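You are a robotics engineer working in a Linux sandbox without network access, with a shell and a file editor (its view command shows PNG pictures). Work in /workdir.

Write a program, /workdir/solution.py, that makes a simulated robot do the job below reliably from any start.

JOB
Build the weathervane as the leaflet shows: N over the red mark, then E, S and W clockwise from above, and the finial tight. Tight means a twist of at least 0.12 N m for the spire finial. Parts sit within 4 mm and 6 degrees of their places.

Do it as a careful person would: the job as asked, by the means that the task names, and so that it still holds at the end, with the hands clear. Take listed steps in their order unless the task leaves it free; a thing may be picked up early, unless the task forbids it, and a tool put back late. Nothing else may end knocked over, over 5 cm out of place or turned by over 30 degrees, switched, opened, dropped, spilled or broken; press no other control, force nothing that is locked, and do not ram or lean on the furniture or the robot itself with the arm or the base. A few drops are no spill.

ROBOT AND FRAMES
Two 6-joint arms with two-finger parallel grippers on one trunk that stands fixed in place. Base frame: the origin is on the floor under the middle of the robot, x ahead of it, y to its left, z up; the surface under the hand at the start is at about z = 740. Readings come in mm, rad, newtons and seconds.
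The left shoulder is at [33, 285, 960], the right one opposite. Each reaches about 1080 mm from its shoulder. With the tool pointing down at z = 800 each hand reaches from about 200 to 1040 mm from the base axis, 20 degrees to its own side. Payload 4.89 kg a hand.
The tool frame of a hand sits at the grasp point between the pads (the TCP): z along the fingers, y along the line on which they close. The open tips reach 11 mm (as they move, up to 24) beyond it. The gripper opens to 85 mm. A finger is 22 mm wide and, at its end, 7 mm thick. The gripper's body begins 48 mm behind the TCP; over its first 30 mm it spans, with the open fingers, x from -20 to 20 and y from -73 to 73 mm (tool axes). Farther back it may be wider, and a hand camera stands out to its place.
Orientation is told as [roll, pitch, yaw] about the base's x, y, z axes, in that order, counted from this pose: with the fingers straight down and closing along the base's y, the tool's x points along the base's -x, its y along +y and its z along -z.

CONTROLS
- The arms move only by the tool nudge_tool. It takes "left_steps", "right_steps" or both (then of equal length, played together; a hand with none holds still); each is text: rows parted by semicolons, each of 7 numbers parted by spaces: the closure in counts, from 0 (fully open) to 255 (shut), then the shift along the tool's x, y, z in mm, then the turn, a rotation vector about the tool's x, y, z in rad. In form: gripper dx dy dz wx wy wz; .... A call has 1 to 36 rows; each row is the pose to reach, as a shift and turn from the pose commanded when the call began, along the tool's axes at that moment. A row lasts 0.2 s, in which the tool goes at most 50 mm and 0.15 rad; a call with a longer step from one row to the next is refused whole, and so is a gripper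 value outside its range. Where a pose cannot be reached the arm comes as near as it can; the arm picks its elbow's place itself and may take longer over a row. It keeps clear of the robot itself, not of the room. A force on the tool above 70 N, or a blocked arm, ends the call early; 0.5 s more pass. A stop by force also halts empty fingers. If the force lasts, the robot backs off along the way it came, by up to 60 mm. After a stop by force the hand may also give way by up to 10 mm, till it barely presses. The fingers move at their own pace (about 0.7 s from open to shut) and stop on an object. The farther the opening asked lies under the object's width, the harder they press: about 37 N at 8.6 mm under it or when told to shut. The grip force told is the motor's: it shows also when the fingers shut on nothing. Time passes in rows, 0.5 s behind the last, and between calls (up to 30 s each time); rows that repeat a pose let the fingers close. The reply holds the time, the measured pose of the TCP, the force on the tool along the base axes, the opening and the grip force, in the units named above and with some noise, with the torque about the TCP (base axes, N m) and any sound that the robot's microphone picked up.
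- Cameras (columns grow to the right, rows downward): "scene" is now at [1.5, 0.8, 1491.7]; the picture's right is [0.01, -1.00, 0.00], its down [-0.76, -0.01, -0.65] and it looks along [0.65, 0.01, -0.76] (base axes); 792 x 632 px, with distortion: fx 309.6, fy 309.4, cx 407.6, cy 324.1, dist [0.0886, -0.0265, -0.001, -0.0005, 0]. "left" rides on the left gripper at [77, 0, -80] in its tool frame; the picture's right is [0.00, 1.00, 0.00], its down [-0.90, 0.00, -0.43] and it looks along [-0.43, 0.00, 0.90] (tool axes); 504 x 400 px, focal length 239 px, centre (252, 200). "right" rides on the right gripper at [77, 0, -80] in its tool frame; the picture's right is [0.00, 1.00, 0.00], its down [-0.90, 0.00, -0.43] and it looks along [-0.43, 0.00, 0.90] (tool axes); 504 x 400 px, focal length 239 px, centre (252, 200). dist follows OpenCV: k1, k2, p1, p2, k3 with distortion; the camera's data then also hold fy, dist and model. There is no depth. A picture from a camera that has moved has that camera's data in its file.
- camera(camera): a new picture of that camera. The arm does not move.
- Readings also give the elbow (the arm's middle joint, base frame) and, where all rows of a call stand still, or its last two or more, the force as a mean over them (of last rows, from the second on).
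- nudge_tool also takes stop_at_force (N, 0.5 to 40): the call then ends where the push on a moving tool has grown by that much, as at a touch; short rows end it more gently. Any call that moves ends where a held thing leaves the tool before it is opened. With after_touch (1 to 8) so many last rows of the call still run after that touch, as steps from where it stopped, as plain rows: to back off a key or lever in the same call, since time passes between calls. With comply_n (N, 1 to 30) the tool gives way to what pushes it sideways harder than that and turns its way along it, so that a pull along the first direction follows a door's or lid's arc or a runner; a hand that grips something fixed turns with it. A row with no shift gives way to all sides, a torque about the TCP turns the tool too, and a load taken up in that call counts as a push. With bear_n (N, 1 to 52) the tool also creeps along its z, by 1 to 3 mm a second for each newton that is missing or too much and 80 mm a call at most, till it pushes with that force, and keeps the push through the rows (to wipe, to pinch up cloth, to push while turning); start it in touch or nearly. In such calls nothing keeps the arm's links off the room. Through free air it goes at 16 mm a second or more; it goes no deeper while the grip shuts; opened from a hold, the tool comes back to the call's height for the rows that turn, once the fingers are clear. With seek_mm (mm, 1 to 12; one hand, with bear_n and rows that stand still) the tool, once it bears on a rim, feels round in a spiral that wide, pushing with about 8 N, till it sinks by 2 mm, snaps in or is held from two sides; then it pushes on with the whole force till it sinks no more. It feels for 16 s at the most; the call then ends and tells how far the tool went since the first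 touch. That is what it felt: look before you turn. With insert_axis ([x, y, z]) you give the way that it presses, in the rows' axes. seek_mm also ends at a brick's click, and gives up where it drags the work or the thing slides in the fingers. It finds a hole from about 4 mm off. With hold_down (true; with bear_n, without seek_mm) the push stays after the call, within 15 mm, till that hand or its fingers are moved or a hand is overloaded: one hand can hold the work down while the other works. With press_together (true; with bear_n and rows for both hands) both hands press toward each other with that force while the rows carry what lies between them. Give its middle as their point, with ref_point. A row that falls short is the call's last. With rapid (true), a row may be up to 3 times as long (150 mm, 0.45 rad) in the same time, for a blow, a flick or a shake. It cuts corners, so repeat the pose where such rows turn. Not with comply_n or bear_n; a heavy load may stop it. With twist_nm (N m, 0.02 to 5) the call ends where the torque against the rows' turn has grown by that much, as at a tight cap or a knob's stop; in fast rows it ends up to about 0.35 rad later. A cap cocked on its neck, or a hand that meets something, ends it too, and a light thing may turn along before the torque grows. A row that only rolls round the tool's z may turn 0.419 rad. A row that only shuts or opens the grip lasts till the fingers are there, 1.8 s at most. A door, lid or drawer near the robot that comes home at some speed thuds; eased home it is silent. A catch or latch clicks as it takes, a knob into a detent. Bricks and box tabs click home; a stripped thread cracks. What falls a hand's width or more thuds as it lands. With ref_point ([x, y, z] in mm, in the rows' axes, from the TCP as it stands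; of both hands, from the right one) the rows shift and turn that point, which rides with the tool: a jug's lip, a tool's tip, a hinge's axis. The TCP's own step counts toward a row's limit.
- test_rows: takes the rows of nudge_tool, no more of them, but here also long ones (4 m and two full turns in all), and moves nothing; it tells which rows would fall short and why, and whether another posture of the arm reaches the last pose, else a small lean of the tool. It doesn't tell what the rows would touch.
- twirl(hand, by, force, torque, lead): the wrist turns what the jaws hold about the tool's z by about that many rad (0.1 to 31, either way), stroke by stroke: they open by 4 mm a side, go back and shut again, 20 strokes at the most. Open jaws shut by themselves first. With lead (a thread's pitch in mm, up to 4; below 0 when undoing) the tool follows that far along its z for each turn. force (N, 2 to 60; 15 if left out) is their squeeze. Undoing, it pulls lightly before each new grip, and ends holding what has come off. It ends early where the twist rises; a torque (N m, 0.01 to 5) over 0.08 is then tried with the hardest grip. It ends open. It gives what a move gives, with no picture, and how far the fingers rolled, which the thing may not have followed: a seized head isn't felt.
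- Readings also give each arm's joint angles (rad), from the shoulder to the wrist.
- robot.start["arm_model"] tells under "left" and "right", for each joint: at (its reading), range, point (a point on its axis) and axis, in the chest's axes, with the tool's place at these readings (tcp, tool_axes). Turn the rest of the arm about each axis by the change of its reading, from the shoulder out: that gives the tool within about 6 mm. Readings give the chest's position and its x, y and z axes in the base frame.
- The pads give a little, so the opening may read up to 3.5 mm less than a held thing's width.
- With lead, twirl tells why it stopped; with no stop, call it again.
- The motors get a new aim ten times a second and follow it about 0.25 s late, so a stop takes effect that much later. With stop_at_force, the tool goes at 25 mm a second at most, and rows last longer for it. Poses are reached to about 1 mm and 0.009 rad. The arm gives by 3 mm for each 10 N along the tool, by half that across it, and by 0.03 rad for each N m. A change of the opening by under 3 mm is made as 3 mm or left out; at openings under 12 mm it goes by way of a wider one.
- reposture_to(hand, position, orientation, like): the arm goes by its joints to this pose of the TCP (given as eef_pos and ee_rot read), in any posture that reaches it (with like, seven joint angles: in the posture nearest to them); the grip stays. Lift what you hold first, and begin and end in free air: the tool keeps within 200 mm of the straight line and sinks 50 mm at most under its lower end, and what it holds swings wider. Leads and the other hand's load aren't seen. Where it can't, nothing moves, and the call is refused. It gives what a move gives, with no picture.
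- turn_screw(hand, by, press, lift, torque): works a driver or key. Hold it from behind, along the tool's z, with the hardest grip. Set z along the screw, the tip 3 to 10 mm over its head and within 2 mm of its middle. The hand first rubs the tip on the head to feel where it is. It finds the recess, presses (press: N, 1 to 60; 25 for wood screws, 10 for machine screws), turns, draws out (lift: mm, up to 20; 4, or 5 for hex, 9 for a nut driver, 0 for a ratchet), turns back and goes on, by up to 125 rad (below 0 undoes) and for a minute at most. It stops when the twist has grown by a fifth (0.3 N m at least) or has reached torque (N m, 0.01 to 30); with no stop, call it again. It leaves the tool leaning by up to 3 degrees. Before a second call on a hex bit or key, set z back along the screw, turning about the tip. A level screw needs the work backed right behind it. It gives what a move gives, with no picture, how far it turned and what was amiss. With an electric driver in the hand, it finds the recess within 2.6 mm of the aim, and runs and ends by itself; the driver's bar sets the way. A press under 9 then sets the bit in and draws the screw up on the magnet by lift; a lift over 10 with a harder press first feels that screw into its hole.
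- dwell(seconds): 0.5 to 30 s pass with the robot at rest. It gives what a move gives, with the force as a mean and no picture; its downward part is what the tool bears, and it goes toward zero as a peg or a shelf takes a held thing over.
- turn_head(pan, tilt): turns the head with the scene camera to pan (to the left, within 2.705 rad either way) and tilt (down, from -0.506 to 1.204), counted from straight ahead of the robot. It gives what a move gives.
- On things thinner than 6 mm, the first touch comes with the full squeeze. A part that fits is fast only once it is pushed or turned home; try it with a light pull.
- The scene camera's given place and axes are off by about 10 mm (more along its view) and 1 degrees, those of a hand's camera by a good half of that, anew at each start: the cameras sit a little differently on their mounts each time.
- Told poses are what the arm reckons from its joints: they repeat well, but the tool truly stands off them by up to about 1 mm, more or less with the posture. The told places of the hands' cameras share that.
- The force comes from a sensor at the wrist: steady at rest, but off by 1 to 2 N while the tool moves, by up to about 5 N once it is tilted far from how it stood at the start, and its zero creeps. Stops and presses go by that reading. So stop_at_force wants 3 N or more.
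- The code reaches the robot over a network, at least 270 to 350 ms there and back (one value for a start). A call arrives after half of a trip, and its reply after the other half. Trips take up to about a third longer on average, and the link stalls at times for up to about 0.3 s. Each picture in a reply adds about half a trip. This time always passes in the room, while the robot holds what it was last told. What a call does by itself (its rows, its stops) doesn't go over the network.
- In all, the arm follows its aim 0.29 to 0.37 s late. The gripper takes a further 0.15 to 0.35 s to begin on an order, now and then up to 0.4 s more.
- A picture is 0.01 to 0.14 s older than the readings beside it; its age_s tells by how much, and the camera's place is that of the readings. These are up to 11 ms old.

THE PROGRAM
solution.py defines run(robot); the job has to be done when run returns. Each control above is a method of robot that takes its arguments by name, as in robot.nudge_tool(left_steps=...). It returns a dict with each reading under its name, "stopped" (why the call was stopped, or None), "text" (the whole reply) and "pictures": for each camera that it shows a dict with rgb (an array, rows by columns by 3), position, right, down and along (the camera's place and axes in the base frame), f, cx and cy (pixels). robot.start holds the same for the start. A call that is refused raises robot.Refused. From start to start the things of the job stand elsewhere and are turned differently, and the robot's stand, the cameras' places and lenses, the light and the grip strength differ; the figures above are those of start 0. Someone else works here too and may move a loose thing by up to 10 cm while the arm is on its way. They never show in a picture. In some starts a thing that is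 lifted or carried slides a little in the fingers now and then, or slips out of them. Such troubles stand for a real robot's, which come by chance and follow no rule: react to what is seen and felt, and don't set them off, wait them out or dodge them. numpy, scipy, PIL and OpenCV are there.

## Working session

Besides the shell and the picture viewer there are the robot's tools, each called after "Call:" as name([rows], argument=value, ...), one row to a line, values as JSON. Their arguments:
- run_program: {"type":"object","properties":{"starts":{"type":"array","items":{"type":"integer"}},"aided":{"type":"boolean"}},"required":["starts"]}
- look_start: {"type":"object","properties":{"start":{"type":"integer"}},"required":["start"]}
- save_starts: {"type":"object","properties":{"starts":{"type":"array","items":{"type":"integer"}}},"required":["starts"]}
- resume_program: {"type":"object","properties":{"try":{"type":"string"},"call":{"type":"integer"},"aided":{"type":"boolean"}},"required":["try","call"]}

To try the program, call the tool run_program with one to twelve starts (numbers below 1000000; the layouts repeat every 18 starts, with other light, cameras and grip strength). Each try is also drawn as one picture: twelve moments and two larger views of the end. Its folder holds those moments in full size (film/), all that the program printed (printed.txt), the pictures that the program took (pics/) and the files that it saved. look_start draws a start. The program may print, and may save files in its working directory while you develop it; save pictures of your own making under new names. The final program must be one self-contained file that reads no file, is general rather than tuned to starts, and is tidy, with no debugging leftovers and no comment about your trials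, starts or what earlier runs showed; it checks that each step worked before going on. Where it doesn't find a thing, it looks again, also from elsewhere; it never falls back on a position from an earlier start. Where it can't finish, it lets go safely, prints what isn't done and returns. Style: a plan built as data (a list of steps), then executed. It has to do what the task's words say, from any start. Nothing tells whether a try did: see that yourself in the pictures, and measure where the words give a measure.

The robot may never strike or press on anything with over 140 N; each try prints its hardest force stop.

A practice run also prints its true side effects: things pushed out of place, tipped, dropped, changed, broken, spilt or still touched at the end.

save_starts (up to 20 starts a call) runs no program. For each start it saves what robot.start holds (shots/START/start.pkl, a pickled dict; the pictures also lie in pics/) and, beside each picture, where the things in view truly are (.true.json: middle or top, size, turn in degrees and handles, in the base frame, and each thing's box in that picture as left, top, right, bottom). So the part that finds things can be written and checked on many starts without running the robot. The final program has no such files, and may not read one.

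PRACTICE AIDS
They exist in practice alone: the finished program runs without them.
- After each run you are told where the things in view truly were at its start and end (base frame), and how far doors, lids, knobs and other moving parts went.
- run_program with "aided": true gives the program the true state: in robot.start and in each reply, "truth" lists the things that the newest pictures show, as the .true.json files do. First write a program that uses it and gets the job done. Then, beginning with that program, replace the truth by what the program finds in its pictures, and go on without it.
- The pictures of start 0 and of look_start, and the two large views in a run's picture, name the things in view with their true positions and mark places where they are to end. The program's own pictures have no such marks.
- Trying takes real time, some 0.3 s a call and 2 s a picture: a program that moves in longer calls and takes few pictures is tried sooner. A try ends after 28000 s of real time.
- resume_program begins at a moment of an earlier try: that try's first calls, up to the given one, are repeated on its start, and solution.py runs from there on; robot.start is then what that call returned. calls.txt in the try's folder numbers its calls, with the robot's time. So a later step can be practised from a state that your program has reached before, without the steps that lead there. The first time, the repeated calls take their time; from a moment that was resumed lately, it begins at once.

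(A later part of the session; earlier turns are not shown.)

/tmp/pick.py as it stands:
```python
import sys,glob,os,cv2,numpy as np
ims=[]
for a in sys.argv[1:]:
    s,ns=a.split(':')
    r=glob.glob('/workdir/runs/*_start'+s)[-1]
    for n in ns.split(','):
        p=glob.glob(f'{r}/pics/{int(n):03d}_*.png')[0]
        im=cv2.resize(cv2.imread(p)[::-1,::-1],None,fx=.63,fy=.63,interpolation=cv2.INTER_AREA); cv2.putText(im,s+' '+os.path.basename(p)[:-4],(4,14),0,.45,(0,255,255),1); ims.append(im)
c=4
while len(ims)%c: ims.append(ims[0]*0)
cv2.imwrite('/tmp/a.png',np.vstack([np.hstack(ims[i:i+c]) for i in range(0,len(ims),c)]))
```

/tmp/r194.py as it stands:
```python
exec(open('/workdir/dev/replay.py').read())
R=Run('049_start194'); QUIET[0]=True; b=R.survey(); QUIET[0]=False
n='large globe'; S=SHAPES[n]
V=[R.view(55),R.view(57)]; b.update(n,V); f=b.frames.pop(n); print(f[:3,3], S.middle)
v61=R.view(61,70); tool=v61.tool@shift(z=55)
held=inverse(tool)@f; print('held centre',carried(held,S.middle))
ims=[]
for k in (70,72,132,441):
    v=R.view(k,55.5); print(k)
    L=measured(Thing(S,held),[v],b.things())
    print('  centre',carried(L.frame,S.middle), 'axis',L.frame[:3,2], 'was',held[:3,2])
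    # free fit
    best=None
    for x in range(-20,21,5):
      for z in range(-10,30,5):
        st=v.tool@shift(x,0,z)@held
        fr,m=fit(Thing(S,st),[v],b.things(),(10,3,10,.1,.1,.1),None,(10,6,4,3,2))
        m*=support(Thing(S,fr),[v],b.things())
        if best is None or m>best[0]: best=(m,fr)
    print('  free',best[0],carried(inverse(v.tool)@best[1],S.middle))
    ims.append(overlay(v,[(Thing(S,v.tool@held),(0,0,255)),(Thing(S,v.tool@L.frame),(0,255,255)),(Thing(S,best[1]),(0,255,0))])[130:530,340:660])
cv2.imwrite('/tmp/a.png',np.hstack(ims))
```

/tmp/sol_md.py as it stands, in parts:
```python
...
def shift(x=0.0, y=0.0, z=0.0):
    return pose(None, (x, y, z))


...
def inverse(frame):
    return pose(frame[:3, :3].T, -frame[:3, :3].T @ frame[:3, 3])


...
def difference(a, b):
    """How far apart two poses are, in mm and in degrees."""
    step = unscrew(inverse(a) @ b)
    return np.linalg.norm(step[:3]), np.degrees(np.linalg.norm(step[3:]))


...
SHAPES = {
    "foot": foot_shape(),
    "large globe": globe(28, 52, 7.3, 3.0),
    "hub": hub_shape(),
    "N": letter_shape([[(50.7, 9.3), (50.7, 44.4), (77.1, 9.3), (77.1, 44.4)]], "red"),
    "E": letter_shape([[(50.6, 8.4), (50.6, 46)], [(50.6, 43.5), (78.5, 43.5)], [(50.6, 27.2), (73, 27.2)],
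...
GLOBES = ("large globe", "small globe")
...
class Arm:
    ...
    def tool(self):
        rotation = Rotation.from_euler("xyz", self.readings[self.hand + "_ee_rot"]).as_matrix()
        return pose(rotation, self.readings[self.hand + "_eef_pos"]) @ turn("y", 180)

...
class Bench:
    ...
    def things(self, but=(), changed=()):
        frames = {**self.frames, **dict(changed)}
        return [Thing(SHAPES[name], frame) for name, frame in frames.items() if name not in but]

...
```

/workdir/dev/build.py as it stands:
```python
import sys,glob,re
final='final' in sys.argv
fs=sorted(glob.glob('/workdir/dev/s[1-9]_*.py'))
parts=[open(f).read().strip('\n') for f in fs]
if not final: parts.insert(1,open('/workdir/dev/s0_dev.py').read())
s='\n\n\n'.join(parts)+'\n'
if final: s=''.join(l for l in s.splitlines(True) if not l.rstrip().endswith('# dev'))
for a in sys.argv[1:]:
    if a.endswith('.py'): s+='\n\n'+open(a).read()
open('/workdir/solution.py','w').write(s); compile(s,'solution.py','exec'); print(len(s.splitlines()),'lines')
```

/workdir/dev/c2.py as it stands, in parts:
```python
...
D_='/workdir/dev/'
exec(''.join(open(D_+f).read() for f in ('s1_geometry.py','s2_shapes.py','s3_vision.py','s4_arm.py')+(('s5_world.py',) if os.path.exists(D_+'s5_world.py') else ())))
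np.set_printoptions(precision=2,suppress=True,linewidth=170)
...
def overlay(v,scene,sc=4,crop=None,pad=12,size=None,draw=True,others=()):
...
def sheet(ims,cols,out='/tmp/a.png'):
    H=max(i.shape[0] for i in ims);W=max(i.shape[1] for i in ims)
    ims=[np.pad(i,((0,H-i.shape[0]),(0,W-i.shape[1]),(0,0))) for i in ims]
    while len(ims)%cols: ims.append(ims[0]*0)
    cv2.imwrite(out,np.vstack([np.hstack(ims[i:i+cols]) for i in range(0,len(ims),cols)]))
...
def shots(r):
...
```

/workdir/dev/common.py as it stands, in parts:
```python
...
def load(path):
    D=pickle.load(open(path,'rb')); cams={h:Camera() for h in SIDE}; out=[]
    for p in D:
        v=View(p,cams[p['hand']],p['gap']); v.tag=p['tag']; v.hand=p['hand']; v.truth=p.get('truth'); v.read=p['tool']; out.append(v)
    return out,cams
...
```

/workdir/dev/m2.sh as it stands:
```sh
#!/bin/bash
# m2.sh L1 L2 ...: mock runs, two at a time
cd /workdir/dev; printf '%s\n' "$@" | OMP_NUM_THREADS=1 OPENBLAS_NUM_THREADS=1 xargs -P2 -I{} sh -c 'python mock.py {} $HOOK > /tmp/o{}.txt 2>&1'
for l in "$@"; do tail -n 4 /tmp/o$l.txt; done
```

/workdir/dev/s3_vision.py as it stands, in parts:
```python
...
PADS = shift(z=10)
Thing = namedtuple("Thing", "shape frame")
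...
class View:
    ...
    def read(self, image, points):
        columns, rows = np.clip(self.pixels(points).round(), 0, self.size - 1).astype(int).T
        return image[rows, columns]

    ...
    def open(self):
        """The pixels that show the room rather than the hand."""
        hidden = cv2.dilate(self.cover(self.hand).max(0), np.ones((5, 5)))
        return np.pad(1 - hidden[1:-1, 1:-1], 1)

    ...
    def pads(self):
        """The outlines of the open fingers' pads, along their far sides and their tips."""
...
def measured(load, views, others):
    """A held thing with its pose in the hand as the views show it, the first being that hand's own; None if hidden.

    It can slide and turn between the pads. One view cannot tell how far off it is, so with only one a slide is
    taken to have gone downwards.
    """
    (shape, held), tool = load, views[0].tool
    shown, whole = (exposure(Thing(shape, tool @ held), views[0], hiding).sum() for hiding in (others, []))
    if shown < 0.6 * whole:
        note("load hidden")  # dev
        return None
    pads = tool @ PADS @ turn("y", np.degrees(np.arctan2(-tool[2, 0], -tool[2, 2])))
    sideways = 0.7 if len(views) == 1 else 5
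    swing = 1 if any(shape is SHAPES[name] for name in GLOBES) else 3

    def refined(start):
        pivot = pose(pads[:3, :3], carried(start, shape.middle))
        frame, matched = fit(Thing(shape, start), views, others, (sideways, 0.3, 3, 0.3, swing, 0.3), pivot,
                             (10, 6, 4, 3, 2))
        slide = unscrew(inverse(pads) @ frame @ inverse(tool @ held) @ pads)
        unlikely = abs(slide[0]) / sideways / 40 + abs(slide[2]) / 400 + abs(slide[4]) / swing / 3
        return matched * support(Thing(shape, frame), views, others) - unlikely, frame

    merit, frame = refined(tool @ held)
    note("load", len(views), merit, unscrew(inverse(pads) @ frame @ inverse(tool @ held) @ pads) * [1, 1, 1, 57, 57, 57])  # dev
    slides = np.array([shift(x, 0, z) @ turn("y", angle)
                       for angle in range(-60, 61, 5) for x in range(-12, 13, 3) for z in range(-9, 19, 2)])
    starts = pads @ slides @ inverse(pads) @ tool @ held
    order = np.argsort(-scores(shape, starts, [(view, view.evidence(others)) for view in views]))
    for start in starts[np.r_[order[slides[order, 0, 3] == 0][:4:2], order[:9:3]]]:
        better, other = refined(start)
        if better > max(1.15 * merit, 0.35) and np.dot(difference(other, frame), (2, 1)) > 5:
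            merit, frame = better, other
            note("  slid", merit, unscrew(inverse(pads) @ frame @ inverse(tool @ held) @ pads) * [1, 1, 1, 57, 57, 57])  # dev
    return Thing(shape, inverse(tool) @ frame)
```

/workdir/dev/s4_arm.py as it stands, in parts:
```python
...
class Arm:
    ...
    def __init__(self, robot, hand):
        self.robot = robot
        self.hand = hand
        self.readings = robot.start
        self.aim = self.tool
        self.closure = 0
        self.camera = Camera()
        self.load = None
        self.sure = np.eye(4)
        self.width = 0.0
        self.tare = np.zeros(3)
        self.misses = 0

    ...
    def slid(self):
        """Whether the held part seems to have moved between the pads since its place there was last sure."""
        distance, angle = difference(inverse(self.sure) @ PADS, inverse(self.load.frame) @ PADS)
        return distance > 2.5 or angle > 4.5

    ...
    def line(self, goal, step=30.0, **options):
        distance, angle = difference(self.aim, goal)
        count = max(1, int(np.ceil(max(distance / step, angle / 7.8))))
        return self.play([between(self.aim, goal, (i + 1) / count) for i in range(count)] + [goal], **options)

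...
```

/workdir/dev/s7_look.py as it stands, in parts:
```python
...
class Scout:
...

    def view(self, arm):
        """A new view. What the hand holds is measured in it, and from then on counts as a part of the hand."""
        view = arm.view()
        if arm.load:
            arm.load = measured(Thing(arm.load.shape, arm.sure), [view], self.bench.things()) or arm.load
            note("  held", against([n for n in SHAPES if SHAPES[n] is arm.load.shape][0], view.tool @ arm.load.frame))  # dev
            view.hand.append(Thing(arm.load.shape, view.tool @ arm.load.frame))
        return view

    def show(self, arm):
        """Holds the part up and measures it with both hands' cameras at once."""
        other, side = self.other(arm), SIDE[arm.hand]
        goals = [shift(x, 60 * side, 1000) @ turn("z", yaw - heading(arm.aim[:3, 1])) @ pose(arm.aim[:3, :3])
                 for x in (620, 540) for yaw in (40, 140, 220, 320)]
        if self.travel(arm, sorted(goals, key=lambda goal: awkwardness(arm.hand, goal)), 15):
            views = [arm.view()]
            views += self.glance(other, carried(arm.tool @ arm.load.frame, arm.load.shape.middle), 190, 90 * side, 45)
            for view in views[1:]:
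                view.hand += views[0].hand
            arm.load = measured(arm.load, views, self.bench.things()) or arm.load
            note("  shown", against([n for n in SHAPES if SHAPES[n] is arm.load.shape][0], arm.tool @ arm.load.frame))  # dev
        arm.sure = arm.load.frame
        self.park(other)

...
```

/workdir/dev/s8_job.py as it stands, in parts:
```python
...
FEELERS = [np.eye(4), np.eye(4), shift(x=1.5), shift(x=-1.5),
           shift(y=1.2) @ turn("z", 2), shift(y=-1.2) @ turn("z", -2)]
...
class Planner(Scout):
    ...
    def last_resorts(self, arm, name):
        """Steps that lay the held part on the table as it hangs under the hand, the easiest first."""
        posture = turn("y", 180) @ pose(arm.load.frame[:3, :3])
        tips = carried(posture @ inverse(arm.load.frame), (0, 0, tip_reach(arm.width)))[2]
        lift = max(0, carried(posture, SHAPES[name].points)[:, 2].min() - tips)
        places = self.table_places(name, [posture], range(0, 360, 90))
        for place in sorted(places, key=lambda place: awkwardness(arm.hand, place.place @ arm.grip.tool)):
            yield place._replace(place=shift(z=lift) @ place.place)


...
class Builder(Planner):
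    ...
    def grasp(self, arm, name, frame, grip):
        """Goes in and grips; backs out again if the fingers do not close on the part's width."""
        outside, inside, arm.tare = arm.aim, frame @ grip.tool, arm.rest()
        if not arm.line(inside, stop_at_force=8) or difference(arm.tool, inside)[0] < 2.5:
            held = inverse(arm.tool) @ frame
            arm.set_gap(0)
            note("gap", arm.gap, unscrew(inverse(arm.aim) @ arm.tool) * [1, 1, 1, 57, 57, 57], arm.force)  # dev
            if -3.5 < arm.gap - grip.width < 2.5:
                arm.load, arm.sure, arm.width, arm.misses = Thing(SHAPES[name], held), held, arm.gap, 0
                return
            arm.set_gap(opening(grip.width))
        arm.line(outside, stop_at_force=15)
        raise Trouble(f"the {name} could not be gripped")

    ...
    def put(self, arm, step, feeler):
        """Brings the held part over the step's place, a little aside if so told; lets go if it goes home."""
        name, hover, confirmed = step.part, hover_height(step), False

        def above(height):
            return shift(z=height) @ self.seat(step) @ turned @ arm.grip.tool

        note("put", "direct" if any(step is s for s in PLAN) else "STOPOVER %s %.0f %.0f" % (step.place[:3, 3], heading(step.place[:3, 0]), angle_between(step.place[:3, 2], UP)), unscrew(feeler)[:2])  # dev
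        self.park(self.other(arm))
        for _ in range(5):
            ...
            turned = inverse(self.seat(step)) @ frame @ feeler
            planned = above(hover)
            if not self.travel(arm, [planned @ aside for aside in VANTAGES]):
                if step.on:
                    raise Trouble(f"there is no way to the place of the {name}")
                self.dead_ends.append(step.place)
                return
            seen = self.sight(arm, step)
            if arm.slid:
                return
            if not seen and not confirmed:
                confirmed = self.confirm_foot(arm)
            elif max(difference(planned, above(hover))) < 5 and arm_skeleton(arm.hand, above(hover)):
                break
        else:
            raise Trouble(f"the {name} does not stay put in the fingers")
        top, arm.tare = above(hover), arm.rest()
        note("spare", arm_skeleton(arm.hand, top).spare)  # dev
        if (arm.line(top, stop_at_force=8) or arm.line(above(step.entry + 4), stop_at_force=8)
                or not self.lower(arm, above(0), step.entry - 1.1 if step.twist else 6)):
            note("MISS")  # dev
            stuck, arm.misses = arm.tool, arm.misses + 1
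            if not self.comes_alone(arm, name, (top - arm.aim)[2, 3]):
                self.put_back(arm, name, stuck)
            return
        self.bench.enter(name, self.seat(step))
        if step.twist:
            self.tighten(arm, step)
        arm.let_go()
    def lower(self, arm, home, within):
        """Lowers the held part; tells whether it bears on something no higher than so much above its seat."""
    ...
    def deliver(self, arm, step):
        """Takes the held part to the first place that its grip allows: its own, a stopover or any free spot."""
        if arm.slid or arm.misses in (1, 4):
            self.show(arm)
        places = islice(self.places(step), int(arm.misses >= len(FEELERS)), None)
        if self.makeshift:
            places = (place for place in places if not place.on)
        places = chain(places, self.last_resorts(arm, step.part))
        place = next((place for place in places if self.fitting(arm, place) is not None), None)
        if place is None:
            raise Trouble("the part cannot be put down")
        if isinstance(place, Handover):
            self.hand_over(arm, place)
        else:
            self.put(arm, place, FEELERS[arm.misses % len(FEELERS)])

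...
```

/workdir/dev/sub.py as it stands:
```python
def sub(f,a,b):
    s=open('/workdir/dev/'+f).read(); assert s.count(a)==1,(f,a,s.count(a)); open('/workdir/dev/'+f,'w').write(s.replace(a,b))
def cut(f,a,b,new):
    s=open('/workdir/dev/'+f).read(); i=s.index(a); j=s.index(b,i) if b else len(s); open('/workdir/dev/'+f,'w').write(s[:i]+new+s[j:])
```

View /tmp/a.png

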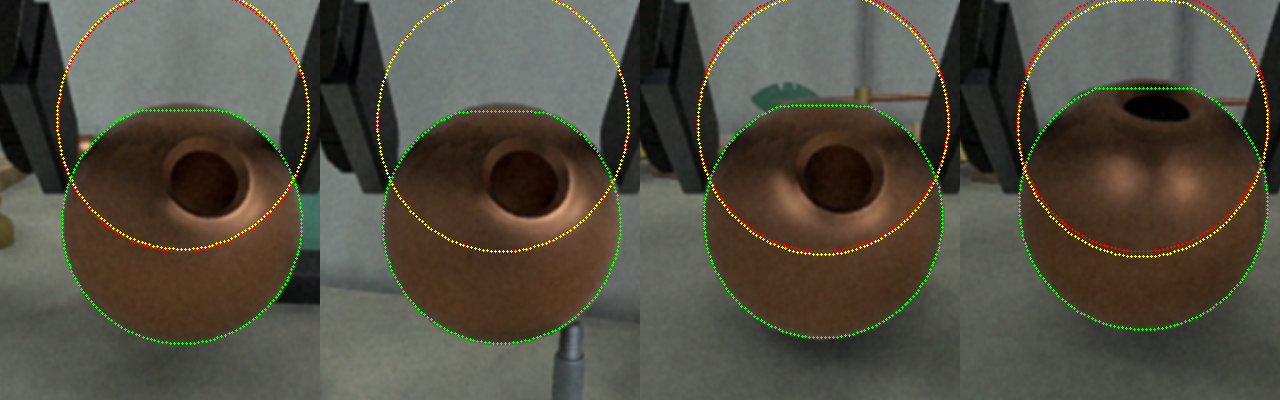

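```bash
cd /workdir/runs; python - <<'E'
import glob,re,collections,numpy as np
M=collections.defaultdict(list)
for f in sorted(glob.glob('0[34]*/log.txt')):
    L=open(f).read().splitlines(); cur=None
    for i,l in enumerate(L):
        m=re.search(r'\] +(load (\d)|slid) (-?[\d.]+) (.*)',l)
        if m:
            cur=(float(m[3]),m[2] or cur[1],m[4],m[1])
        m=re.search(r'\] +(held|shown) ([a-zA-Z ]+)@',l)
        if m and cur:
            M[m[2]].append(cur[0])
            if cur[0]<0.3: print(f[:12],l[:40],cur)
            if cur[3]=='slid' and 'globe' in m[2]: print('   GLOBE',f[:12],cur,[x.split('] ')[1][:12] for x in L[i:i+22] if re.search('MISS|put|TROUBLE',x)])
            cur=None if m[1]=='held' else cur
        if 'load hidden' in l: cur=None
for k,v in M.items(): print(k,len(v),np.percentile(v,[0,1,5,50]).round(2))
E
for s in 200 202; do ls 049_start$s/pics | grep -v json | sed 's/.png//; s/_left/l/; s/_right/r/' | tr '\n' ' ' | cut -c105- | awk -v s=$s '{print (s==200)? substr($0,1,200): substr($0,330)}'; echo; done
```

```text
043_start139 [38]   held hub@[595.8   7.4 852.2] (0.22, '1', '[ 0.2  0.1  4.4  0.   4.  -0.1]', 'load 1')
043_start139 [45]   held hub@[470.5 -31.  977.9] (0.26, '1', '[ 0.  -0.   0.5 -0.   0.8  0.1]', 'load 1')
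043_start139 [97]   held ring@[481.9 -44.3 970.6] (0.21, '1', '[-0.1 -0.  -0.  -0.   0.1 -0. ]', 'load 1')
043_start160 [80]   held ring@[809.2 387.5 813.8] (0.27, '1', '[-0.2  0.   0.3 -0.   0.4  0. ]', 'load 1')
046_start135 [95]   held ring@[638.7  88.  787.6] (0.15, '1', '[ 0.2 -0.   0.4 -0.  -0.8 -0. ]', 'load 1')
046_start139 [85]   held ring@[482.9 -44.1 973.4] (0.2, '1', '[-0.1 -0.  -0.5 -0.   0.1  0. ]', 'load 1')
046_start146 [70]   held ring@[691.2 290.8 813.8] (0.26, '1', '[-0.1  0.   0.2  0.   0.2 -0. ]', 'load 1')
046_start146 [71]   held ring@[837.4  47.7 972. ] (0.27, '1', '[-0.1  0.   0.2 -0.   0.1  0. ]', 'load 1')
047_start163 [73]   held ring@[579.  -92.  971.9] (0.25, '1', '[-0.3  0.   0.   0.   0.5 -0. ]', 'load 1')
047_start165 [85]   held arrow@[588.8  60.7 764.6] (0.2, '1', '[ 0.7 -0.1 -0.3  0.  -7.3 -0.2]', 'load 1')
047_start165 [87]   shown arrow@[543.6  53.3 967.2] (0.25, '2', '[-3.9 -0.6  2.8  0.   0.5 -0.5]', 'load 2')
047_start165 [88]   held arrow@[588.1  61.3 764.2] (0.2, '1', '[ 0.2  0.2 -1.3 -0.  -2.9  0.1]', 'load 1')
047_start165 [99]   held small globe@[1006.3  216.    (0.24, '1', '[-0.1 -0.2  0.  -0.   0.  -0. ]', 'load 1')
047_start165 [100]   held small globe@[580.5 318.8 75 (0.28, '1', '[-0.1 -0.2  0.3 -0.   0.   0. ]', 'load 1')
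047_start165 [112]   held ring@[830.8  12.2 971.5] (0.16, '1', '[-0.1  0.   0.5 -0.   0.3  0. ]', 'load 1')
047_start166 [78]   held ring@[605.8  77.9 971.6] (0.25, '1', '[-0.2  0.  -0.1 -0.   0.1  0. ]', 'load 1')
047_start169 [96]   held ring@[887.  192.8 814.1] (0.29, '1', '[-0.2  0.  -0.2 -0.   0.6  0. ]', 'load 1')
047_start176 [71]   held ring@[736.1 -71.2 972.2] (0.22, '1', '[-0.1 -0.  -0.2  0.   0.1  0. ]', 'load 1')
047_start178 [70]   held ring@[809.2 387.6 814.2] (0.19, '1', '[-0.2 -0.  -0.1 -0.   0.2 -0. ]', 'load 1')
047_start178 [71]   held ring@[568.1 143.9 971.1] (0.09, '1', '[-0.1 -0.  -0.   0.   0.1 -0. ]', 'load 1')
large globe 66 [0.58 0.58 0.6  0.7 ]
hub 75 [0.22 0.25 0.42 0.69]
N 59 [0.43 0.44 0.47 0.64]
E 54 [0.41 0.42 0.45 0.7 ]
S 44 [0.43 0.44 0.47 0.72]
W 50 [0.44 0.44 0.5  0.68]
small globe 52 [0.24 0.26 0.58 0.7 ]
ring 47 [0.09 0.12 0.17 0.39]
arrow 60 [0.2  0.2  0.37 0.6 ]
finial 49 [0.84 0.84 0.86 0.93]
 049l 053l 056l 060l 072l 075l 077l 081r 083r 085r 090l 093l 096l 105l 107l 124l 126l 130l 132l 135l 143l 145l 148l 150r 153l 168l 170l 175r 177r 182r 189r 192r 203r 205r 209l 211l 215l 222l 226l 237l

l 371l 378l 381l 384l 386l 389r 391r 393r 397l 399l 403l 410l 412l 414r 419l 422l 424r 428l 438r 440r 442r 445l 457l 459l 461l 464r 466r 468r 473l 475l 478l 485l 487l 489r 493l 502r 504r 512r 514r 516l 520r 531r 533r 537l 539l 542l 550l 552l 569l 571l 573l 575l 
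```

```bash
cd /workdir/dev; python /tmp/pick.py 200:60,72,75,77,90,93,96,105 202:371,378,381,403,410,428,445,478,485,487,493,502
```

```text
(no output)
```

View /tmp/a.png

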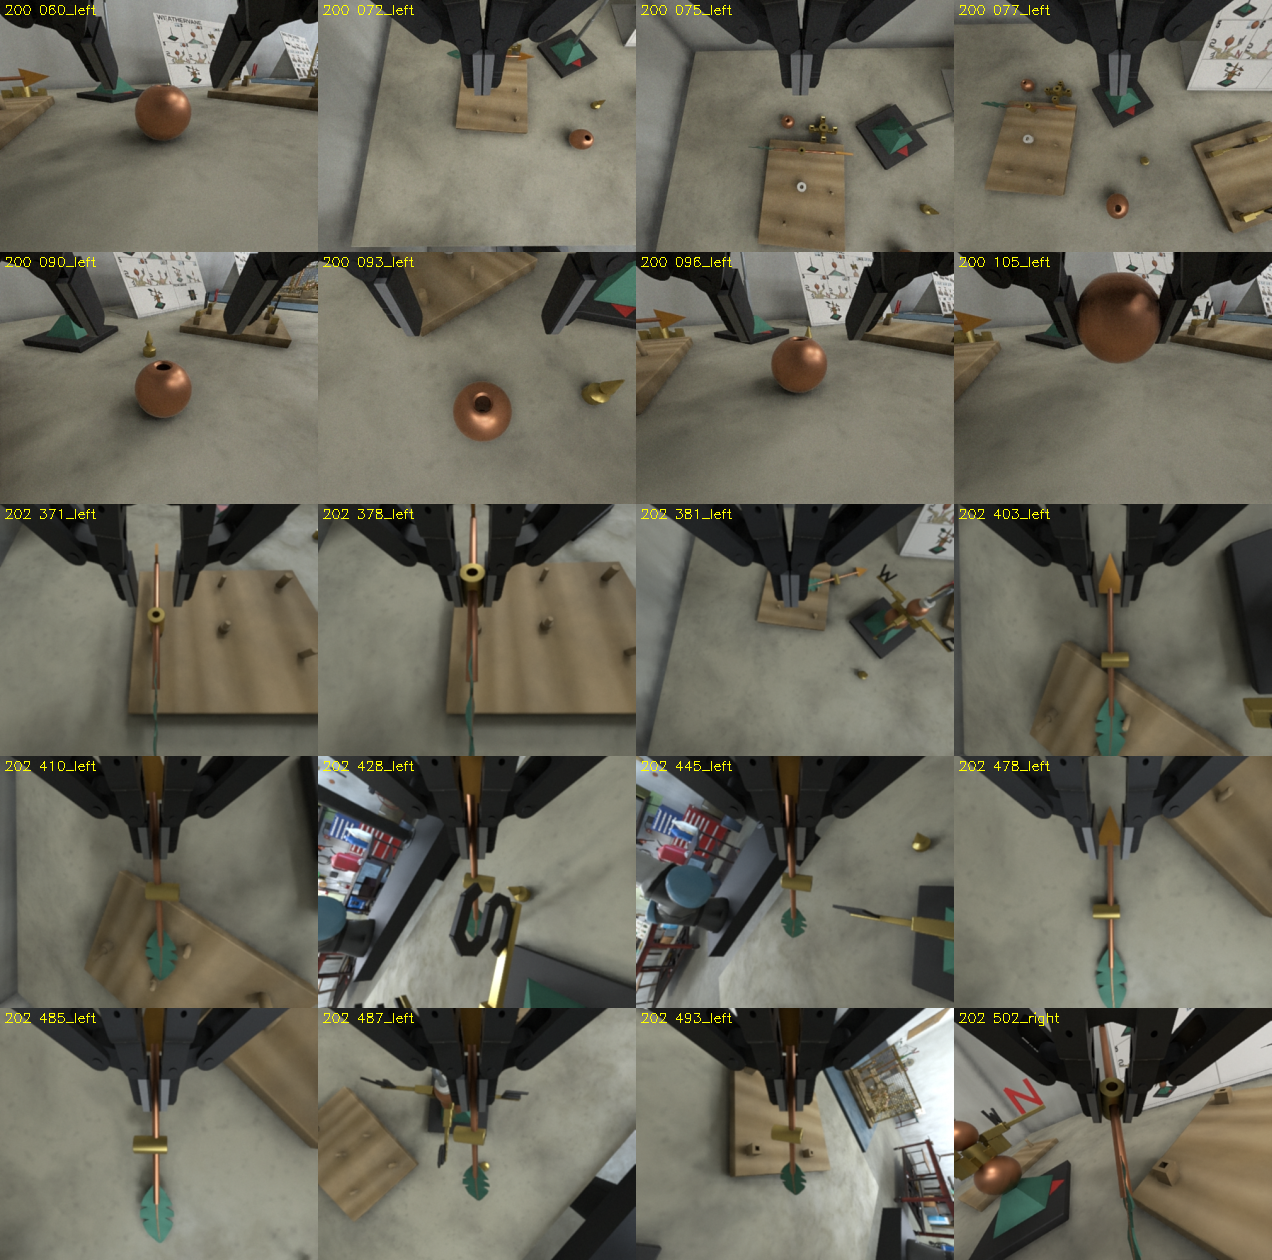

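```bash
cd /workdir/dev; sed -n '/^def keep/,/^def /p' s0_dev.py; grep -n "^ROUND\|^GLOBES\|^SELF_R" s*.py; grep -n "measured\|\.sure\|\.slid" s[1-9]*.py mock.py; cp s*.py bak10/
python - <<'E'
exec(open('sub.py').read())
sub('s3_vision.py','''    """A held thing with its pose in the hand as the views show it, the first being that hand's own; None if hidden.

    It can slide and turn between the pads. One view cannot tell how far off it is, so with only one a slide is
    taken to have gone downwards.
    """''','''    """A held thing with its pose in the hand as the views show it, and the merit of that; None if it is hidden.

    The first view is that hand's own. The thing can slide and turn between the pads. One view cannot tell how far
    off it is, so with only one a slide is taken to have gone downwards.
    """''')
sub('s3_vision.py','''    swing = 1 if any(shape is SHAPES[name] for name in GLOBES) else 3
''','''    swing, angles = (1, [0]) if any(shape is SHAPES[name] for name in GLOBES) else (3, range(-60, 61, 5))
''')
sub('s3_vision.py','''                       for angle in range(-60, 61, 5) for x in range(-12, 13, 3) for z in range(-9, 19, 2)])''','''                       for angle in angles for x in range(-12, 13, 3) for z in range(-9, 31, 2)])''')
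sub('s3_vision.py','''    return Thing(shape, inverse(tool) @ frame)''','''    return Thing(shape, inverse(tool) @ frame), merit''')
sub('s4_arm.py','''        self.sure = np.eye(4)
''','''        self.merit = 1.0
        self.sure = np.eye(4)
''')
sub('s4_arm.py','''        """Whether the held part seems to have moved between the pads since its place there was last sure."""''','''        """Whether the held part is not seen at the place between the pads where it last surely was."""''')
sub('s4_arm.py','''return distance > 2.5 or angle > 4.5''','''return distance > 2.5 or angle > 4.5 or self.merit < 0.08''')
sub('s7_look.py','''            arm.load = measured(Thing(arm.load.shape, arm.sure), [view], self.bench.things()) or arm.load
''','''            self.measure(arm, arm.sure, [view])
''')
sub('s7_look.py','''            arm.load = measured(arm.load, views, self.bench.things()) or arm.load
''','''            self.measure(arm, arm.load.frame, views)
''')
sub('s7_look.py','''    def view(self, arm):
''','''    def measure(self, arm, held, views):
        """Finds the held part anew near this pose in the hand, unless it is hidden."""
        arm.load, arm.merit = measured(Thing(arm.load.shape, held), views, self.bench.things()) or (arm.load, arm.merit)

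    def view(self, arm):
''')
sub('s8_job.py','''                arm.load, arm.sure, arm.width, arm.misses = Thing(SHAPES[name], held), held, arm.gap, 0
''','''                arm.load, arm.sure, arm.merit = Thing(SHAPES[name], held), held, 1.0
                arm.width, arm.misses = arm.gap, 0
''')
sub('s8_job.py','''            yield place._replace(place=shift(z=lift) @ place.place)''','''            yield place._replace(place=shift(z=lift) @ place.place, entry=25)''')
sub('s8_job.py','''        """Brings the held part over the step's place, a little aside if so told; lets go if it goes home."""''','''        """Brings the held part over the step's place, a little aside if so told, and lowers it.

        On the build it lets go only if the part goes home; on the table it does so wherever the part touches down.
        """''')
sub('s8_job.py','''            if arm.slid:
                return
            if not seen''','''            if arm.slid and step.on:
                return
            if not seen''')
sub('s8_job.py','''        if (arm.line(top, stop_at_force=8) or arm.line(above(step.entry + 4), stop_at_force=8)
                or not self.lower(arm, above(0), step.entry - 1.1 if step.twist else 6)):
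''','''        missed = (arm.line(top, stop_at_force=8) or arm.line(above(step.entry + 4), stop_at_force=8)
                  or not self.lower(arm, above(0), step.entry - 1.1 if step.twist else 6))
        if missed and step.on:
''')
sub('s8_job.py','''        """Takes the held part to the first place that its grip allows: its own, a stopover or any free spot."""
        if arm.slid or arm.misses in (1, 4):
''','''        """Takes the held part to the first place that its grip allows: its own, a stopover or any free spot.

        A globe that has slid may have rolled, so it goes to the table; so does a part that cannot be made out.
        """
        if arm.slid and step.part in GLOBES:
            self.makeshift = True
        if arm.slid or arm.misses in (1, 4):
''')
sub('s8_job.py','''places = chain(places, self.last_resorts(arm, step.part))''','''places = chain(() if arm.slid else places, self.last_resorts(arm, step.part))''')
E
```

```text
def keep(arm, reply):
    TRUTH.update({t['name']: t for t in reply.get('truth') or []})
    p = dict(reply['pictures'][arm.hand]); p.update(hand=arm.hand, tool=arm.tool, gap=arm.gap, tag='', truth=dict(TRUTH), correction=arm.camera.correction, tone=arm.camera.tone, load=arm.load and arm.load.frame, frames=dict(DEV['builder'].bench.frames), table=DEV['builder'].bench.table, mounted=list(DEV['builder'].bench.mounted))
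    p['rgb'] = None
    SHOTS.append(p)
    with open('shots.pkl', 'ab') as f: pickle.dump(p, f)
DEV = {}
def against(n, f):
s2_shapes.py:223:GLOBES = ("large globe", "small globe")
s2_shapes.py:224:SELF_RIGHTING = ("ring", "finial")
s2_shapes.py:225:ROUND = (*GLOBES, *SELF_RIGHTING)
s1_geometry.py:5:part is gripped, measured again in the fingers, lowered on to its seat by feel
s3_vision.py:333:def measured(load, views, others):
s4_arm.py:207:        self.sure = np.eye(4)
s4_arm.py:232:        distance, angle = difference(inverse(self.sure) @ PADS, inverse(self.load.frame) @ PADS)
s7_look.py:57:        """A new view. What the hand holds is measured in it, and from then on counts as a part of the hand."""
s7_look.py:60:            arm.load = measured(Thing(arm.load.shape, arm.sure), [view], self.bench.things()) or arm.load
s7_look.py:75:            arm.load = measured(arm.load, views, self.bench.things()) or arm.load
s7_look.py:77:        arm.sure = arm.load.frame
s8_job.py:313:                arm.load, arm.sure, arm.width, arm.misses = Thing(SHAPES[name], held), held, arm.gap, 0
s8_job.py:331:                if giver.slid:
s8_job.py:385:            if arm.slid:
s8_job.py:449:        if arm.slid or arm.misses in (1, 4):
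```

```bash
cd /workdir/dev; python - <<'E'
exec(open('sub.py').read())
sub('s4_arm.py','''        self.merit = 1.0
''','''        self.vague = self.shown = False
''')
sub('s4_arm.py','''or self.merit < 0.08''','''or self.vague''')
sub('s7_look.py','''        """Finds the held part anew near this pose in the hand, unless it is hidden."""
        arm.load, arm.merit = measured(Thing(arm.load.shape, held), views, self.bench.things()) or (arm.load, arm.merit)
''','''        """Finds the held part anew near this pose in the hand. One view does not overrule two on whether it is seen."""
        found = measured(Thing(arm.load.shape, held), views, self.bench.things())
        if found:
            arm.load, merit = found
            if len(views) > 1 or not arm.shown:
                arm.vague, arm.shown = merit < 0.08, len(views) > 1
''')
sub('s8_job.py','''                arm.load, arm.sure, arm.merit = Thing(SHAPES[name], held), held, 1.0
                arm.width, arm.misses = arm.gap, 0
''','''                arm.load, arm.sure, arm.width, arm.misses = Thing(SHAPES[name], held), held, arm.gap, 0
                arm.vague = arm.shown = False
''')
sub('s8_job.py','''        A globe that has slid may have rolled, so it goes to the table; so does a part that cannot be made out.
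        """
        if arm.slid and step.part in GLOBES:
''','''        A globe that has slid may have rolled, so it goes to the table; so does a part that keeps missing its places
        or cannot be made out in the fingers.
        """
        if (arm.slid and step.part in GLOBES) or arm.misses > len(FEELERS) + 2:
''')
sub('s8_job.py','''chain(() if arm.slid else places,''','''chain(() if arm.vague else places,''')
E
cat > t_held.py <<'E'
"""Replays all in-hand single views of dev runs through measured(); prints those that come out slid or vague."""
exec(open('/workdir/dev/c2.py').read())
import multiprocessing as mp, re
def note(*a): pass
def one(r):
    S=shots(os.path.basename(r)); out=[]; n=0
    L=open(r+'/log.txt').read().splitlines()
    for l in L:
        m=re.match(r'\[(\d+)\] +held ([a-zA-Z ]+)@',l)
        if not m: continue
        v=S[int(m[1])-1]; name=m[2]
        if v.p['load'] is None: continue
        held=v.p['load']; things=[Thing(SHAPES[k],f) for k,f in v.frames.items()]
        f=measured(Thing(SHAPES[name],held),[v],things); n+=1
        if f is None: continue
        d,a=difference(inverse(held)@PADS,inverse(f[0].frame)@PADS)
        if d>2.5 or a>4.5 or f[1]<0.15: out.append('%s [%s] %s d %.1f a %.1f merit %.2f'%(r[-12:],m[1],name,d,a,f[1]))
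    return n,out
with mp.Pool(4) as p:
    R=p.map(one,sorted(glob.glob('/workdir/runs/04[67]_*')),1)
print(sum(n for n,_ in R)); print('\n'.join(x for _,o in R for x in o))
E
nproc; time python t_held.py; sed -i 's/L=measured(Thing(S,held),\[v\],b.things())/L,_=measured(Thing(S,held),[v],b.things())/' /tmp/r194.py; python /tmp/r194.py
```

```text
2
199

    update 2 0.81 [2.2  0.71] large globe@[572. -46. 740.] yaw 173 tilt 2
[571.62 -46.99 740.  ] [ 0.  0. 26.]
held centre [ 0.23 -0.08  6.42]
70
    load 1 0.02 [ 0.   -0.   -0.54 -0.    0.    0.  ]
      slid 0.57 [ 0.72  0.02 22.61 -0.    0.05 -0.  ]
  centre [16.49 -0.07 22.13] axis [-0.7  -0.   -0.72] was [-0.7  -0.   -0.72]
  free 0.6897510877161647 [17.76 -0.07 19.99]
72
    load 1 0.02 [ 0.    0.02  0.05 -0.   -0.    0.  ]
      slid 0.56 [ 0.7   0.06 22.87  0.    0.01 -0.  ]
  centre [16.66 -0.02 22.33] axis [-0.7  -0.   -0.72] was [-0.7  -0.   -0.72]
  free 0.6754760833103937 [17.44 -0.01 20.77]
132
    load 1 0.02 [ 0.02 -0.02  0.74  0.   -0.    0.  ]
      slid 0.61 [ 0.66 -0.22 21.31  0.01 -0.    0.  ]
  centre [15.5  -0.3  21.29] axis [-0.7  -0.   -0.72] was [-0.7  -0.   -0.72]
  free 0.7540373588835256 [16.43 -0.4  19.9 ]
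441
    load 1 0.02 [-0.01  0.    1.27  0.    0.    0.  ]
  centre [ 1.11 -0.08  7.35] axis [-0.7  -0.   -0.72] was [-0.7  -0.   -0.72]
  free 0.7397164881770031 [15.96 -0.27 15.03]
real	0m37.213s
user	1m10.751s
sys	0m1.315s
```

```bash
cd /workdir/runs; ls -d 04[67]_* | wc -l; cat 04[67]_*/log.txt | grep -c "\] *held"; grep -n "slid\|shown" 04[67]_*/log.txt | cut -c1-120 | head; for r in 047_start165 047_start163; do ls $r/pics/*.png | wc -l; done; grep -n "held W" -B3 047_start165/log.txt | cut -c1-120 | head
```

```text
18
404
046_start139/log.txt:142:[70]   shown W@[532.4 -68.7 970.4]
047_start165/log.txt:112:[58]   shown W@[529.9 -71.1 970.6]
047_start165/log.txt:164:[87]   shown arrow@[543.6  53.3 967.2]
047_start165/log.txt:235:[120]   shown arrow@[539.1  61.6 971.8]
047_start168/log.txt:44:[30]   shown large globe@[544.2  56.5 969. ]
047_start168/log.txt:85:[38]   shown large globe@[543.9  57.1 971. ]
047_start169/log.txt:217:[112]   slid 0.42 [  1.5   0.4  15.3   0.  -11.3  -0.2]
047_start169/log.txt:220:[114]   slid 0.38 [ 10.1  -0.1 -12.6  -0.1 -19.8   0.1]
047_start169/log.txt:221:[114]   shown arrow@[529.5 106.2 951.7]
047_start172/log.txt:62:[39]   shown hub@[546.   54.1 970.1]
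142
95
107-[55] gap 12.00 [ 0.4 -0.1 -0.4  0.  -0.  -0. ] [-0.1  0.1  0.6]
108-[55] weight W [-0.7  0.8  1.6]
109-[56] load 1 0.44 [-0.2  0.1  6.8  0.   2.7 -0. ]
110:[56]   held W@[ 889.2 -130.9  815.9]
--
112-[58]   shown W@[529.9 -71.1 970.6]
113-[58] put direct [0. 0.]
114-[59] load 1 0.78 [-0.  -0.   0.3  0.1 -0.2  0. ]
115:[59]   held W@[840.6  81.1 894.8]
```

```bash
cd /workdir/dev; sed -n '/^def note/,/^def /p' s0_dev.py; python - <<'E'
exec(open('/workdir/dev/c2.py').read())
S=shots('047_start165')
print([ (i,S[i].p['load'] is not None) for i in range(53,60)])
E
```

```text
def note(*a):
    t = ' '.join('%.2f' % x if isinstance(x, (float, np.floating)) else str(x) for x in a)
    LOG.append(t)
    with open('log.txt', 'a') as f: f.write('[%d] %s\n' % (len(SHOTS) - 1, t))
def keep(arm, reply):
[(53, False), (54, False), (55, False), (56, True), (57, True), (58, False), (59, True)]
```

```bash
cd /workdir/dev; sed -i 's/S\[int(m\[1\])-1\]/S[int(m[1])]/; s/mp.Pool(4)/mp.Pool(2)/' t_held.py; time python t_held.py
```

```text
404
046_start139 [40] hub d 2.5 a 3.0 merit 0.64
047_start165 [56] W d 6.8 a 2.7 merit 0.44
047_start165 [85] arrow d 0.5 a 7.2 merit 0.21
047_start165 [118] arrow d 2.7 a 2.2 merit 0.64
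047_start169 [76] arrow d 2.5 a 3.0 merit 0.60
047_start169 [112] arrow d 17.4 a 10.7 merit 0.43
047_start172 [37] hub d 3.5 a 7.2 merit 0.73
047_start172 [40] hub d 2.0 a 4.7 merit 0.74
047_start172 [70] W d 6.7 a 1.2 merit 0.56
047_start176 [77] arrow d 0.7 a 4.9 merit 0.54
047_start178 [71] ring d 0.2 a 0.1 merit 0.08
real	1m11.724s
user	2m16.615s
sys	0m2.114s
```

```bash
cd /workdir/dev; awk -F'[][]' '$2>=68 && $2<=74' ../runs/047_start172/log.txt | cut -c1-130 | sed 's/  */ /g'; python - <<'E'
exec(open('/workdir/dev/c2.py').read())
def note(*a): print(*a)
S=shots('047_start172'); v=S[70]; held=v.p['load']; sh=SHAPES['W']
things=[Thing(SHAPES[k],f) for k,f in v.frames.items()]
f,m=measured(Thing(sh,held),[v],things)
sheet([overlay(v,[(sh,v.tool@held)],3,(170,130,340,400)),overlay(v,[(sh,v.tool@f.frame)],3,(170,130,340,400))],2)
E
```

```text
[68] update 2 0.83 [0.8 0.5] W@[ 542. -139.3 776.6]
[68] letter [40 11 11 85]
[68] move W right 34.15 [11.6 -0. 27.4] 12 slant 12
[69] before 0.76 [0.8 1. ]
[69] final [0. 0.5] W@[ 542. -139.3 776.6]
[69] gap 12.00 [ 0.4 0.1 -0. -0.1 0.1 0.1] [ 0.5 -1.3 -0.1]
[69] weight W [0.2 0.3 0.4]
[70] load 1 0.56 [-0.1 -0. 6.7 -0.2 1.2 -0. ]
[70] held W@[ 542. -139.4 815.6]
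[72] load 2 0.79 [ 2.5 0.2 -0. -0.1 -5.3 0.1]
[72] shown W@[548.3 -51. 966.7]
[72] put direct [0. 0.]
[73] load 1 0.82 [ 0.1 0. -0.2 -0. -0.1 0. ]
[73] held W@[730.6 18.5 893.5]
[73] update 1 0.90 [0.3 0. ] foot@[753.4 2.8 740. ]
[73] hub hub@[753.5 2.5 842.1]
[73] spare 150.77
[73] lower False [-2.5 -0.1 7.5] [-0.8 0.4 1. ]
load 1 0.5621303926335266 [-0.13 -0.04  6.7  -0.2   1.15 -0.02]
```

View /tmp/a.png

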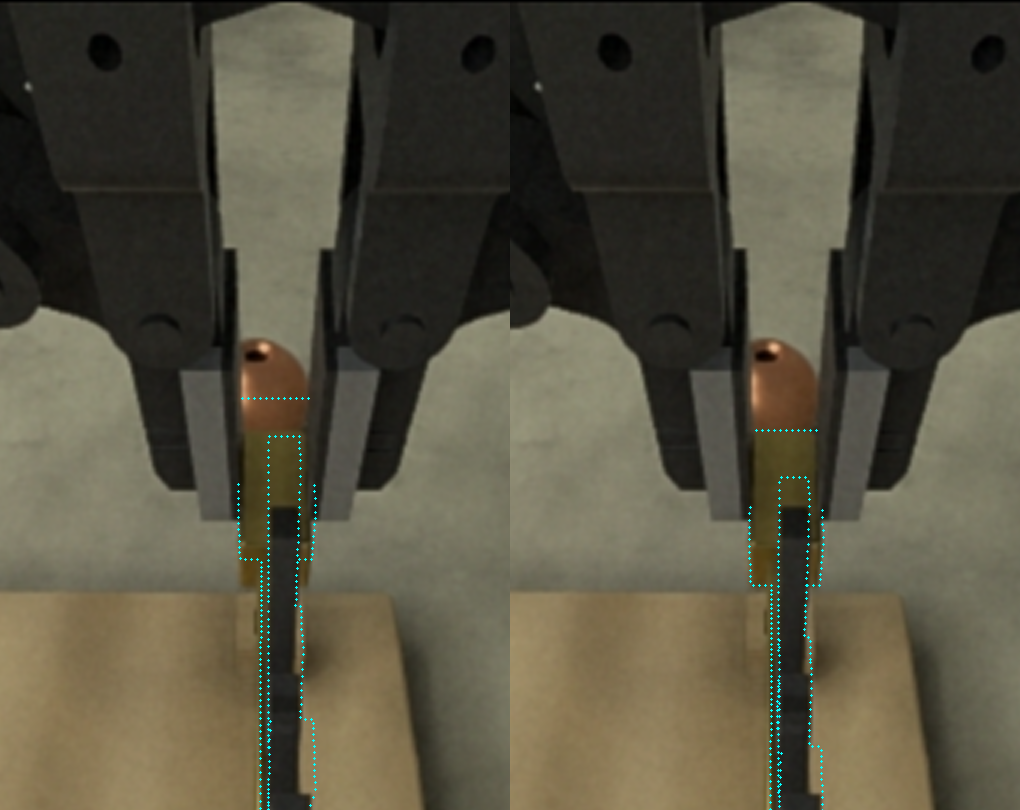

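```bash
cd /workdir/dev; sed -i 's/merit < 0.08, len(views)/merit < 0.06, len(views)/' s7_look.py; grep -n "def \|^class " mock.py | head -40; cat md.sh; python build.py; awk 'length>120' s[1-9]*.py | grep -v "# dev"; timeout 500 ./m2.sh 14 2>&1 | tail -3 | cut -c1-200
```

```text
14:def truepose(n,t):
23:def rgb(u,v,l): return np.array([130,125,105])*np.exp([l+u,l,l-v])
25:class Refused(Exception): pass
26:class Mock:
28:    def __init__(s):
34:    def reply(s,stopped=None):
38:    def dwell(s,**k): return s.reply()
39:    def twirl(s,hand,**k):
41:    def nudge_tool(s,left_steps=None,right_steps=None,**k):
63:    def camera(s,camera):
#!/bin/bash
# md.sh seed_idx ...: mock runs of dropped parts
cd /workdir/dev; cp /workdir/solution.py /tmp/sol_md.py; export SOL=/tmp/sol_md.py OMP_NUM_THREADS=1 OPENBLAS_NUM_THREADS=1
printf '%s\n' "$@" | xargs -P2 -I{} sh -c 'D=$(echo {} | tr _ " "); L=$(python -c "import pickle;s,i=\"$D\".split();print(pickle.load(open(f\"/tmp/drops_{s}.pkl\",\"rb\"))[int(i)][0])"); DROP="$D" timeout 900 python mock.py $L /workdir/dev/h_drop.py > /tmp/od{}.txt 2>&1'
for l in "$@"; do grep -v "^Fitting" /tmp/od$l.txt | tail -n 3 | sed 's/ off .*//'; done
2174 lines
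The weathervane is built and its finial is tight.
14 calls 287 rows 1654 pics 95 97s off [0.1, 0.1, 0.2, 0.3, 0.2, 0.1, 0.0, 0.0, 0.2, 0.1]
```

Call:
run_program(starts=[194,202])

```text
start 194: the program ran to its end; ended at 1042 s after 395 calls; force stops 0; side effects: none; picture: runs/050_start194/film.png
truly, at the start (base frame, mm): weathervane foot middle [718.0, -81.0, 850.0], turned -75.0 degrees; large globe middle [571.0, -48.0, 766.0], turned 56.0 degrees; compass hub middle [569.0, 345.0, 765.0], turned 10.0 degrees; small globe middle [920.0, 180.0, 758.0], turned 157.0 degrees; nylon bearing ring middle [722.0, 278.0, 774.0], turned -71.0 degrees; wind arrow middle [798.0, 316.0, 793.0], turned -71.0 degrees; north arm middle [713.0, -367.0, 789.0], turned -56.0 degrees; east arm middle [518.0, -345.0, 789.0], turned -56.0 degrees; south arm middle [588.0, -450.0, 789.0], turned -56.0 degrees; west arm middle [644.0, -264.0, 789.0], turned -56.0 degrees; spire finial middle [665.0, 93.0, 762.0], turned -47.0 degrees; globe board middle [715.0, 268.0, 766.0], turned -71.0 degrees; letter board middle [613.0, -352.0, 758.0], turned -56.0 degrees; weathervane leaflet middle [983.0, -390.0, 873.0], turned -90.0 degrees
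truly, at the end (base frame, mm): weathervane foot middle [718.0, -81.0, 850.0], turned -75.0 degrees; large globe middle [718.0, -81.0, 816.0], turned 48.0 degrees; compass hub middle [718.0, -81.0, 855.0], turned -167.0 degrees; small globe middle [718.0, -81.0, 886.0], turned 125.0 degrees; nylon bearing ring middle [718.0, -81.0, 910.0], turned -117.0 degrees; wind arrow middle [716.0, -76.0, 937.0], turned -75.0 degrees; north arm middle [734.0, -148.0, 876.0], turned -77.0 degrees; east arm middle [651.0, -97.0, 876.0], turned -167.0 degrees; south arm middle [702.0, -14.0, 876.0], turned 103.0 degrees; west arm middle [786.0, -65.0, 876.0], turned 13.0 degrees; spire finial middle [718.0, -81.0, 972.0], turned -30.0 degrees
The weathervane is built and its finial is tight.

start 202: the program ran to its end; ended at 1431 s after 517 calls; force stops 0; side effects: none; picture: runs/050_start202/film.png
truly, at the start (base frame, mm): weathervane foot middle [587.0, 67.0, 850.0], turned -55.0 degrees; large globe middle [641.0, 254.0, 784.0], turned 118.0 degrees; compass hub middle [793.0, 126.0, 753.0], turned -159.0 degrees; small globe middle [864.0, 372.0, 758.0], turned 26.0 degrees; nylon bearing ring middle [720.0, 331.0, 774.0], turned -98.0 degrees; wind arrow middle [806.0, 330.0, 793.0], turned -98.0 degrees; north arm middle [655.0, -371.0, 789.0], turned -120.0 degrees; east arm middle [588.0, -187.0, 789.0], turned -120.0 degrees; south arm middle [525.0, -296.0, 789.0], turned -120.0 degrees; west arm middle [717.0, -264.0, 789.0], turned -120.0 degrees; spire finial middle [447.0, 142.0, 762.0], turned 118.0 degrees; globe board middle [709.0, 325.0, 766.0], turned -98.0 degrees; letter board middle [623.0, -275.0, 758.0], turned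 -120.0 degrees
truly, at the end (base frame, mm): weathervane foot middle [587.0, 67.0, 850.0], turned -55.0 degrees; large globe middle [587.0, 67.0, 816.0], turned 101.0 degrees; compass hub middle [587.0, 67.0, 855.0], turned 124.0 degrees; small globe middle [587.0, 67.0, 886.0], turned -35.0 degrees; nylon bearing ring middle [587.0, 67.0, 910.0], turned -134.0 degrees; wind arrow middle [584.0, 71.0, 937.0], turned -55.0 degrees; north arm middle [625.0, 10.0, 876.0], turned -56.0 degrees; east arm middle [530.0, 29.0, 876.0], turned -146.0 degrees; south arm middle [548.0, 125.0, 876.0], turned 124.0 degrees; west arm middle [645.0, 106.0, 876.0], turned 34.0 degrees; spire finial middle [587.0, 67.0, 972.0], turned 135.0 degrees
Fitting the hub: the part left the fingers
Fitting the hub: the hub has moved
The weathervane is built and its finial is tight.
```

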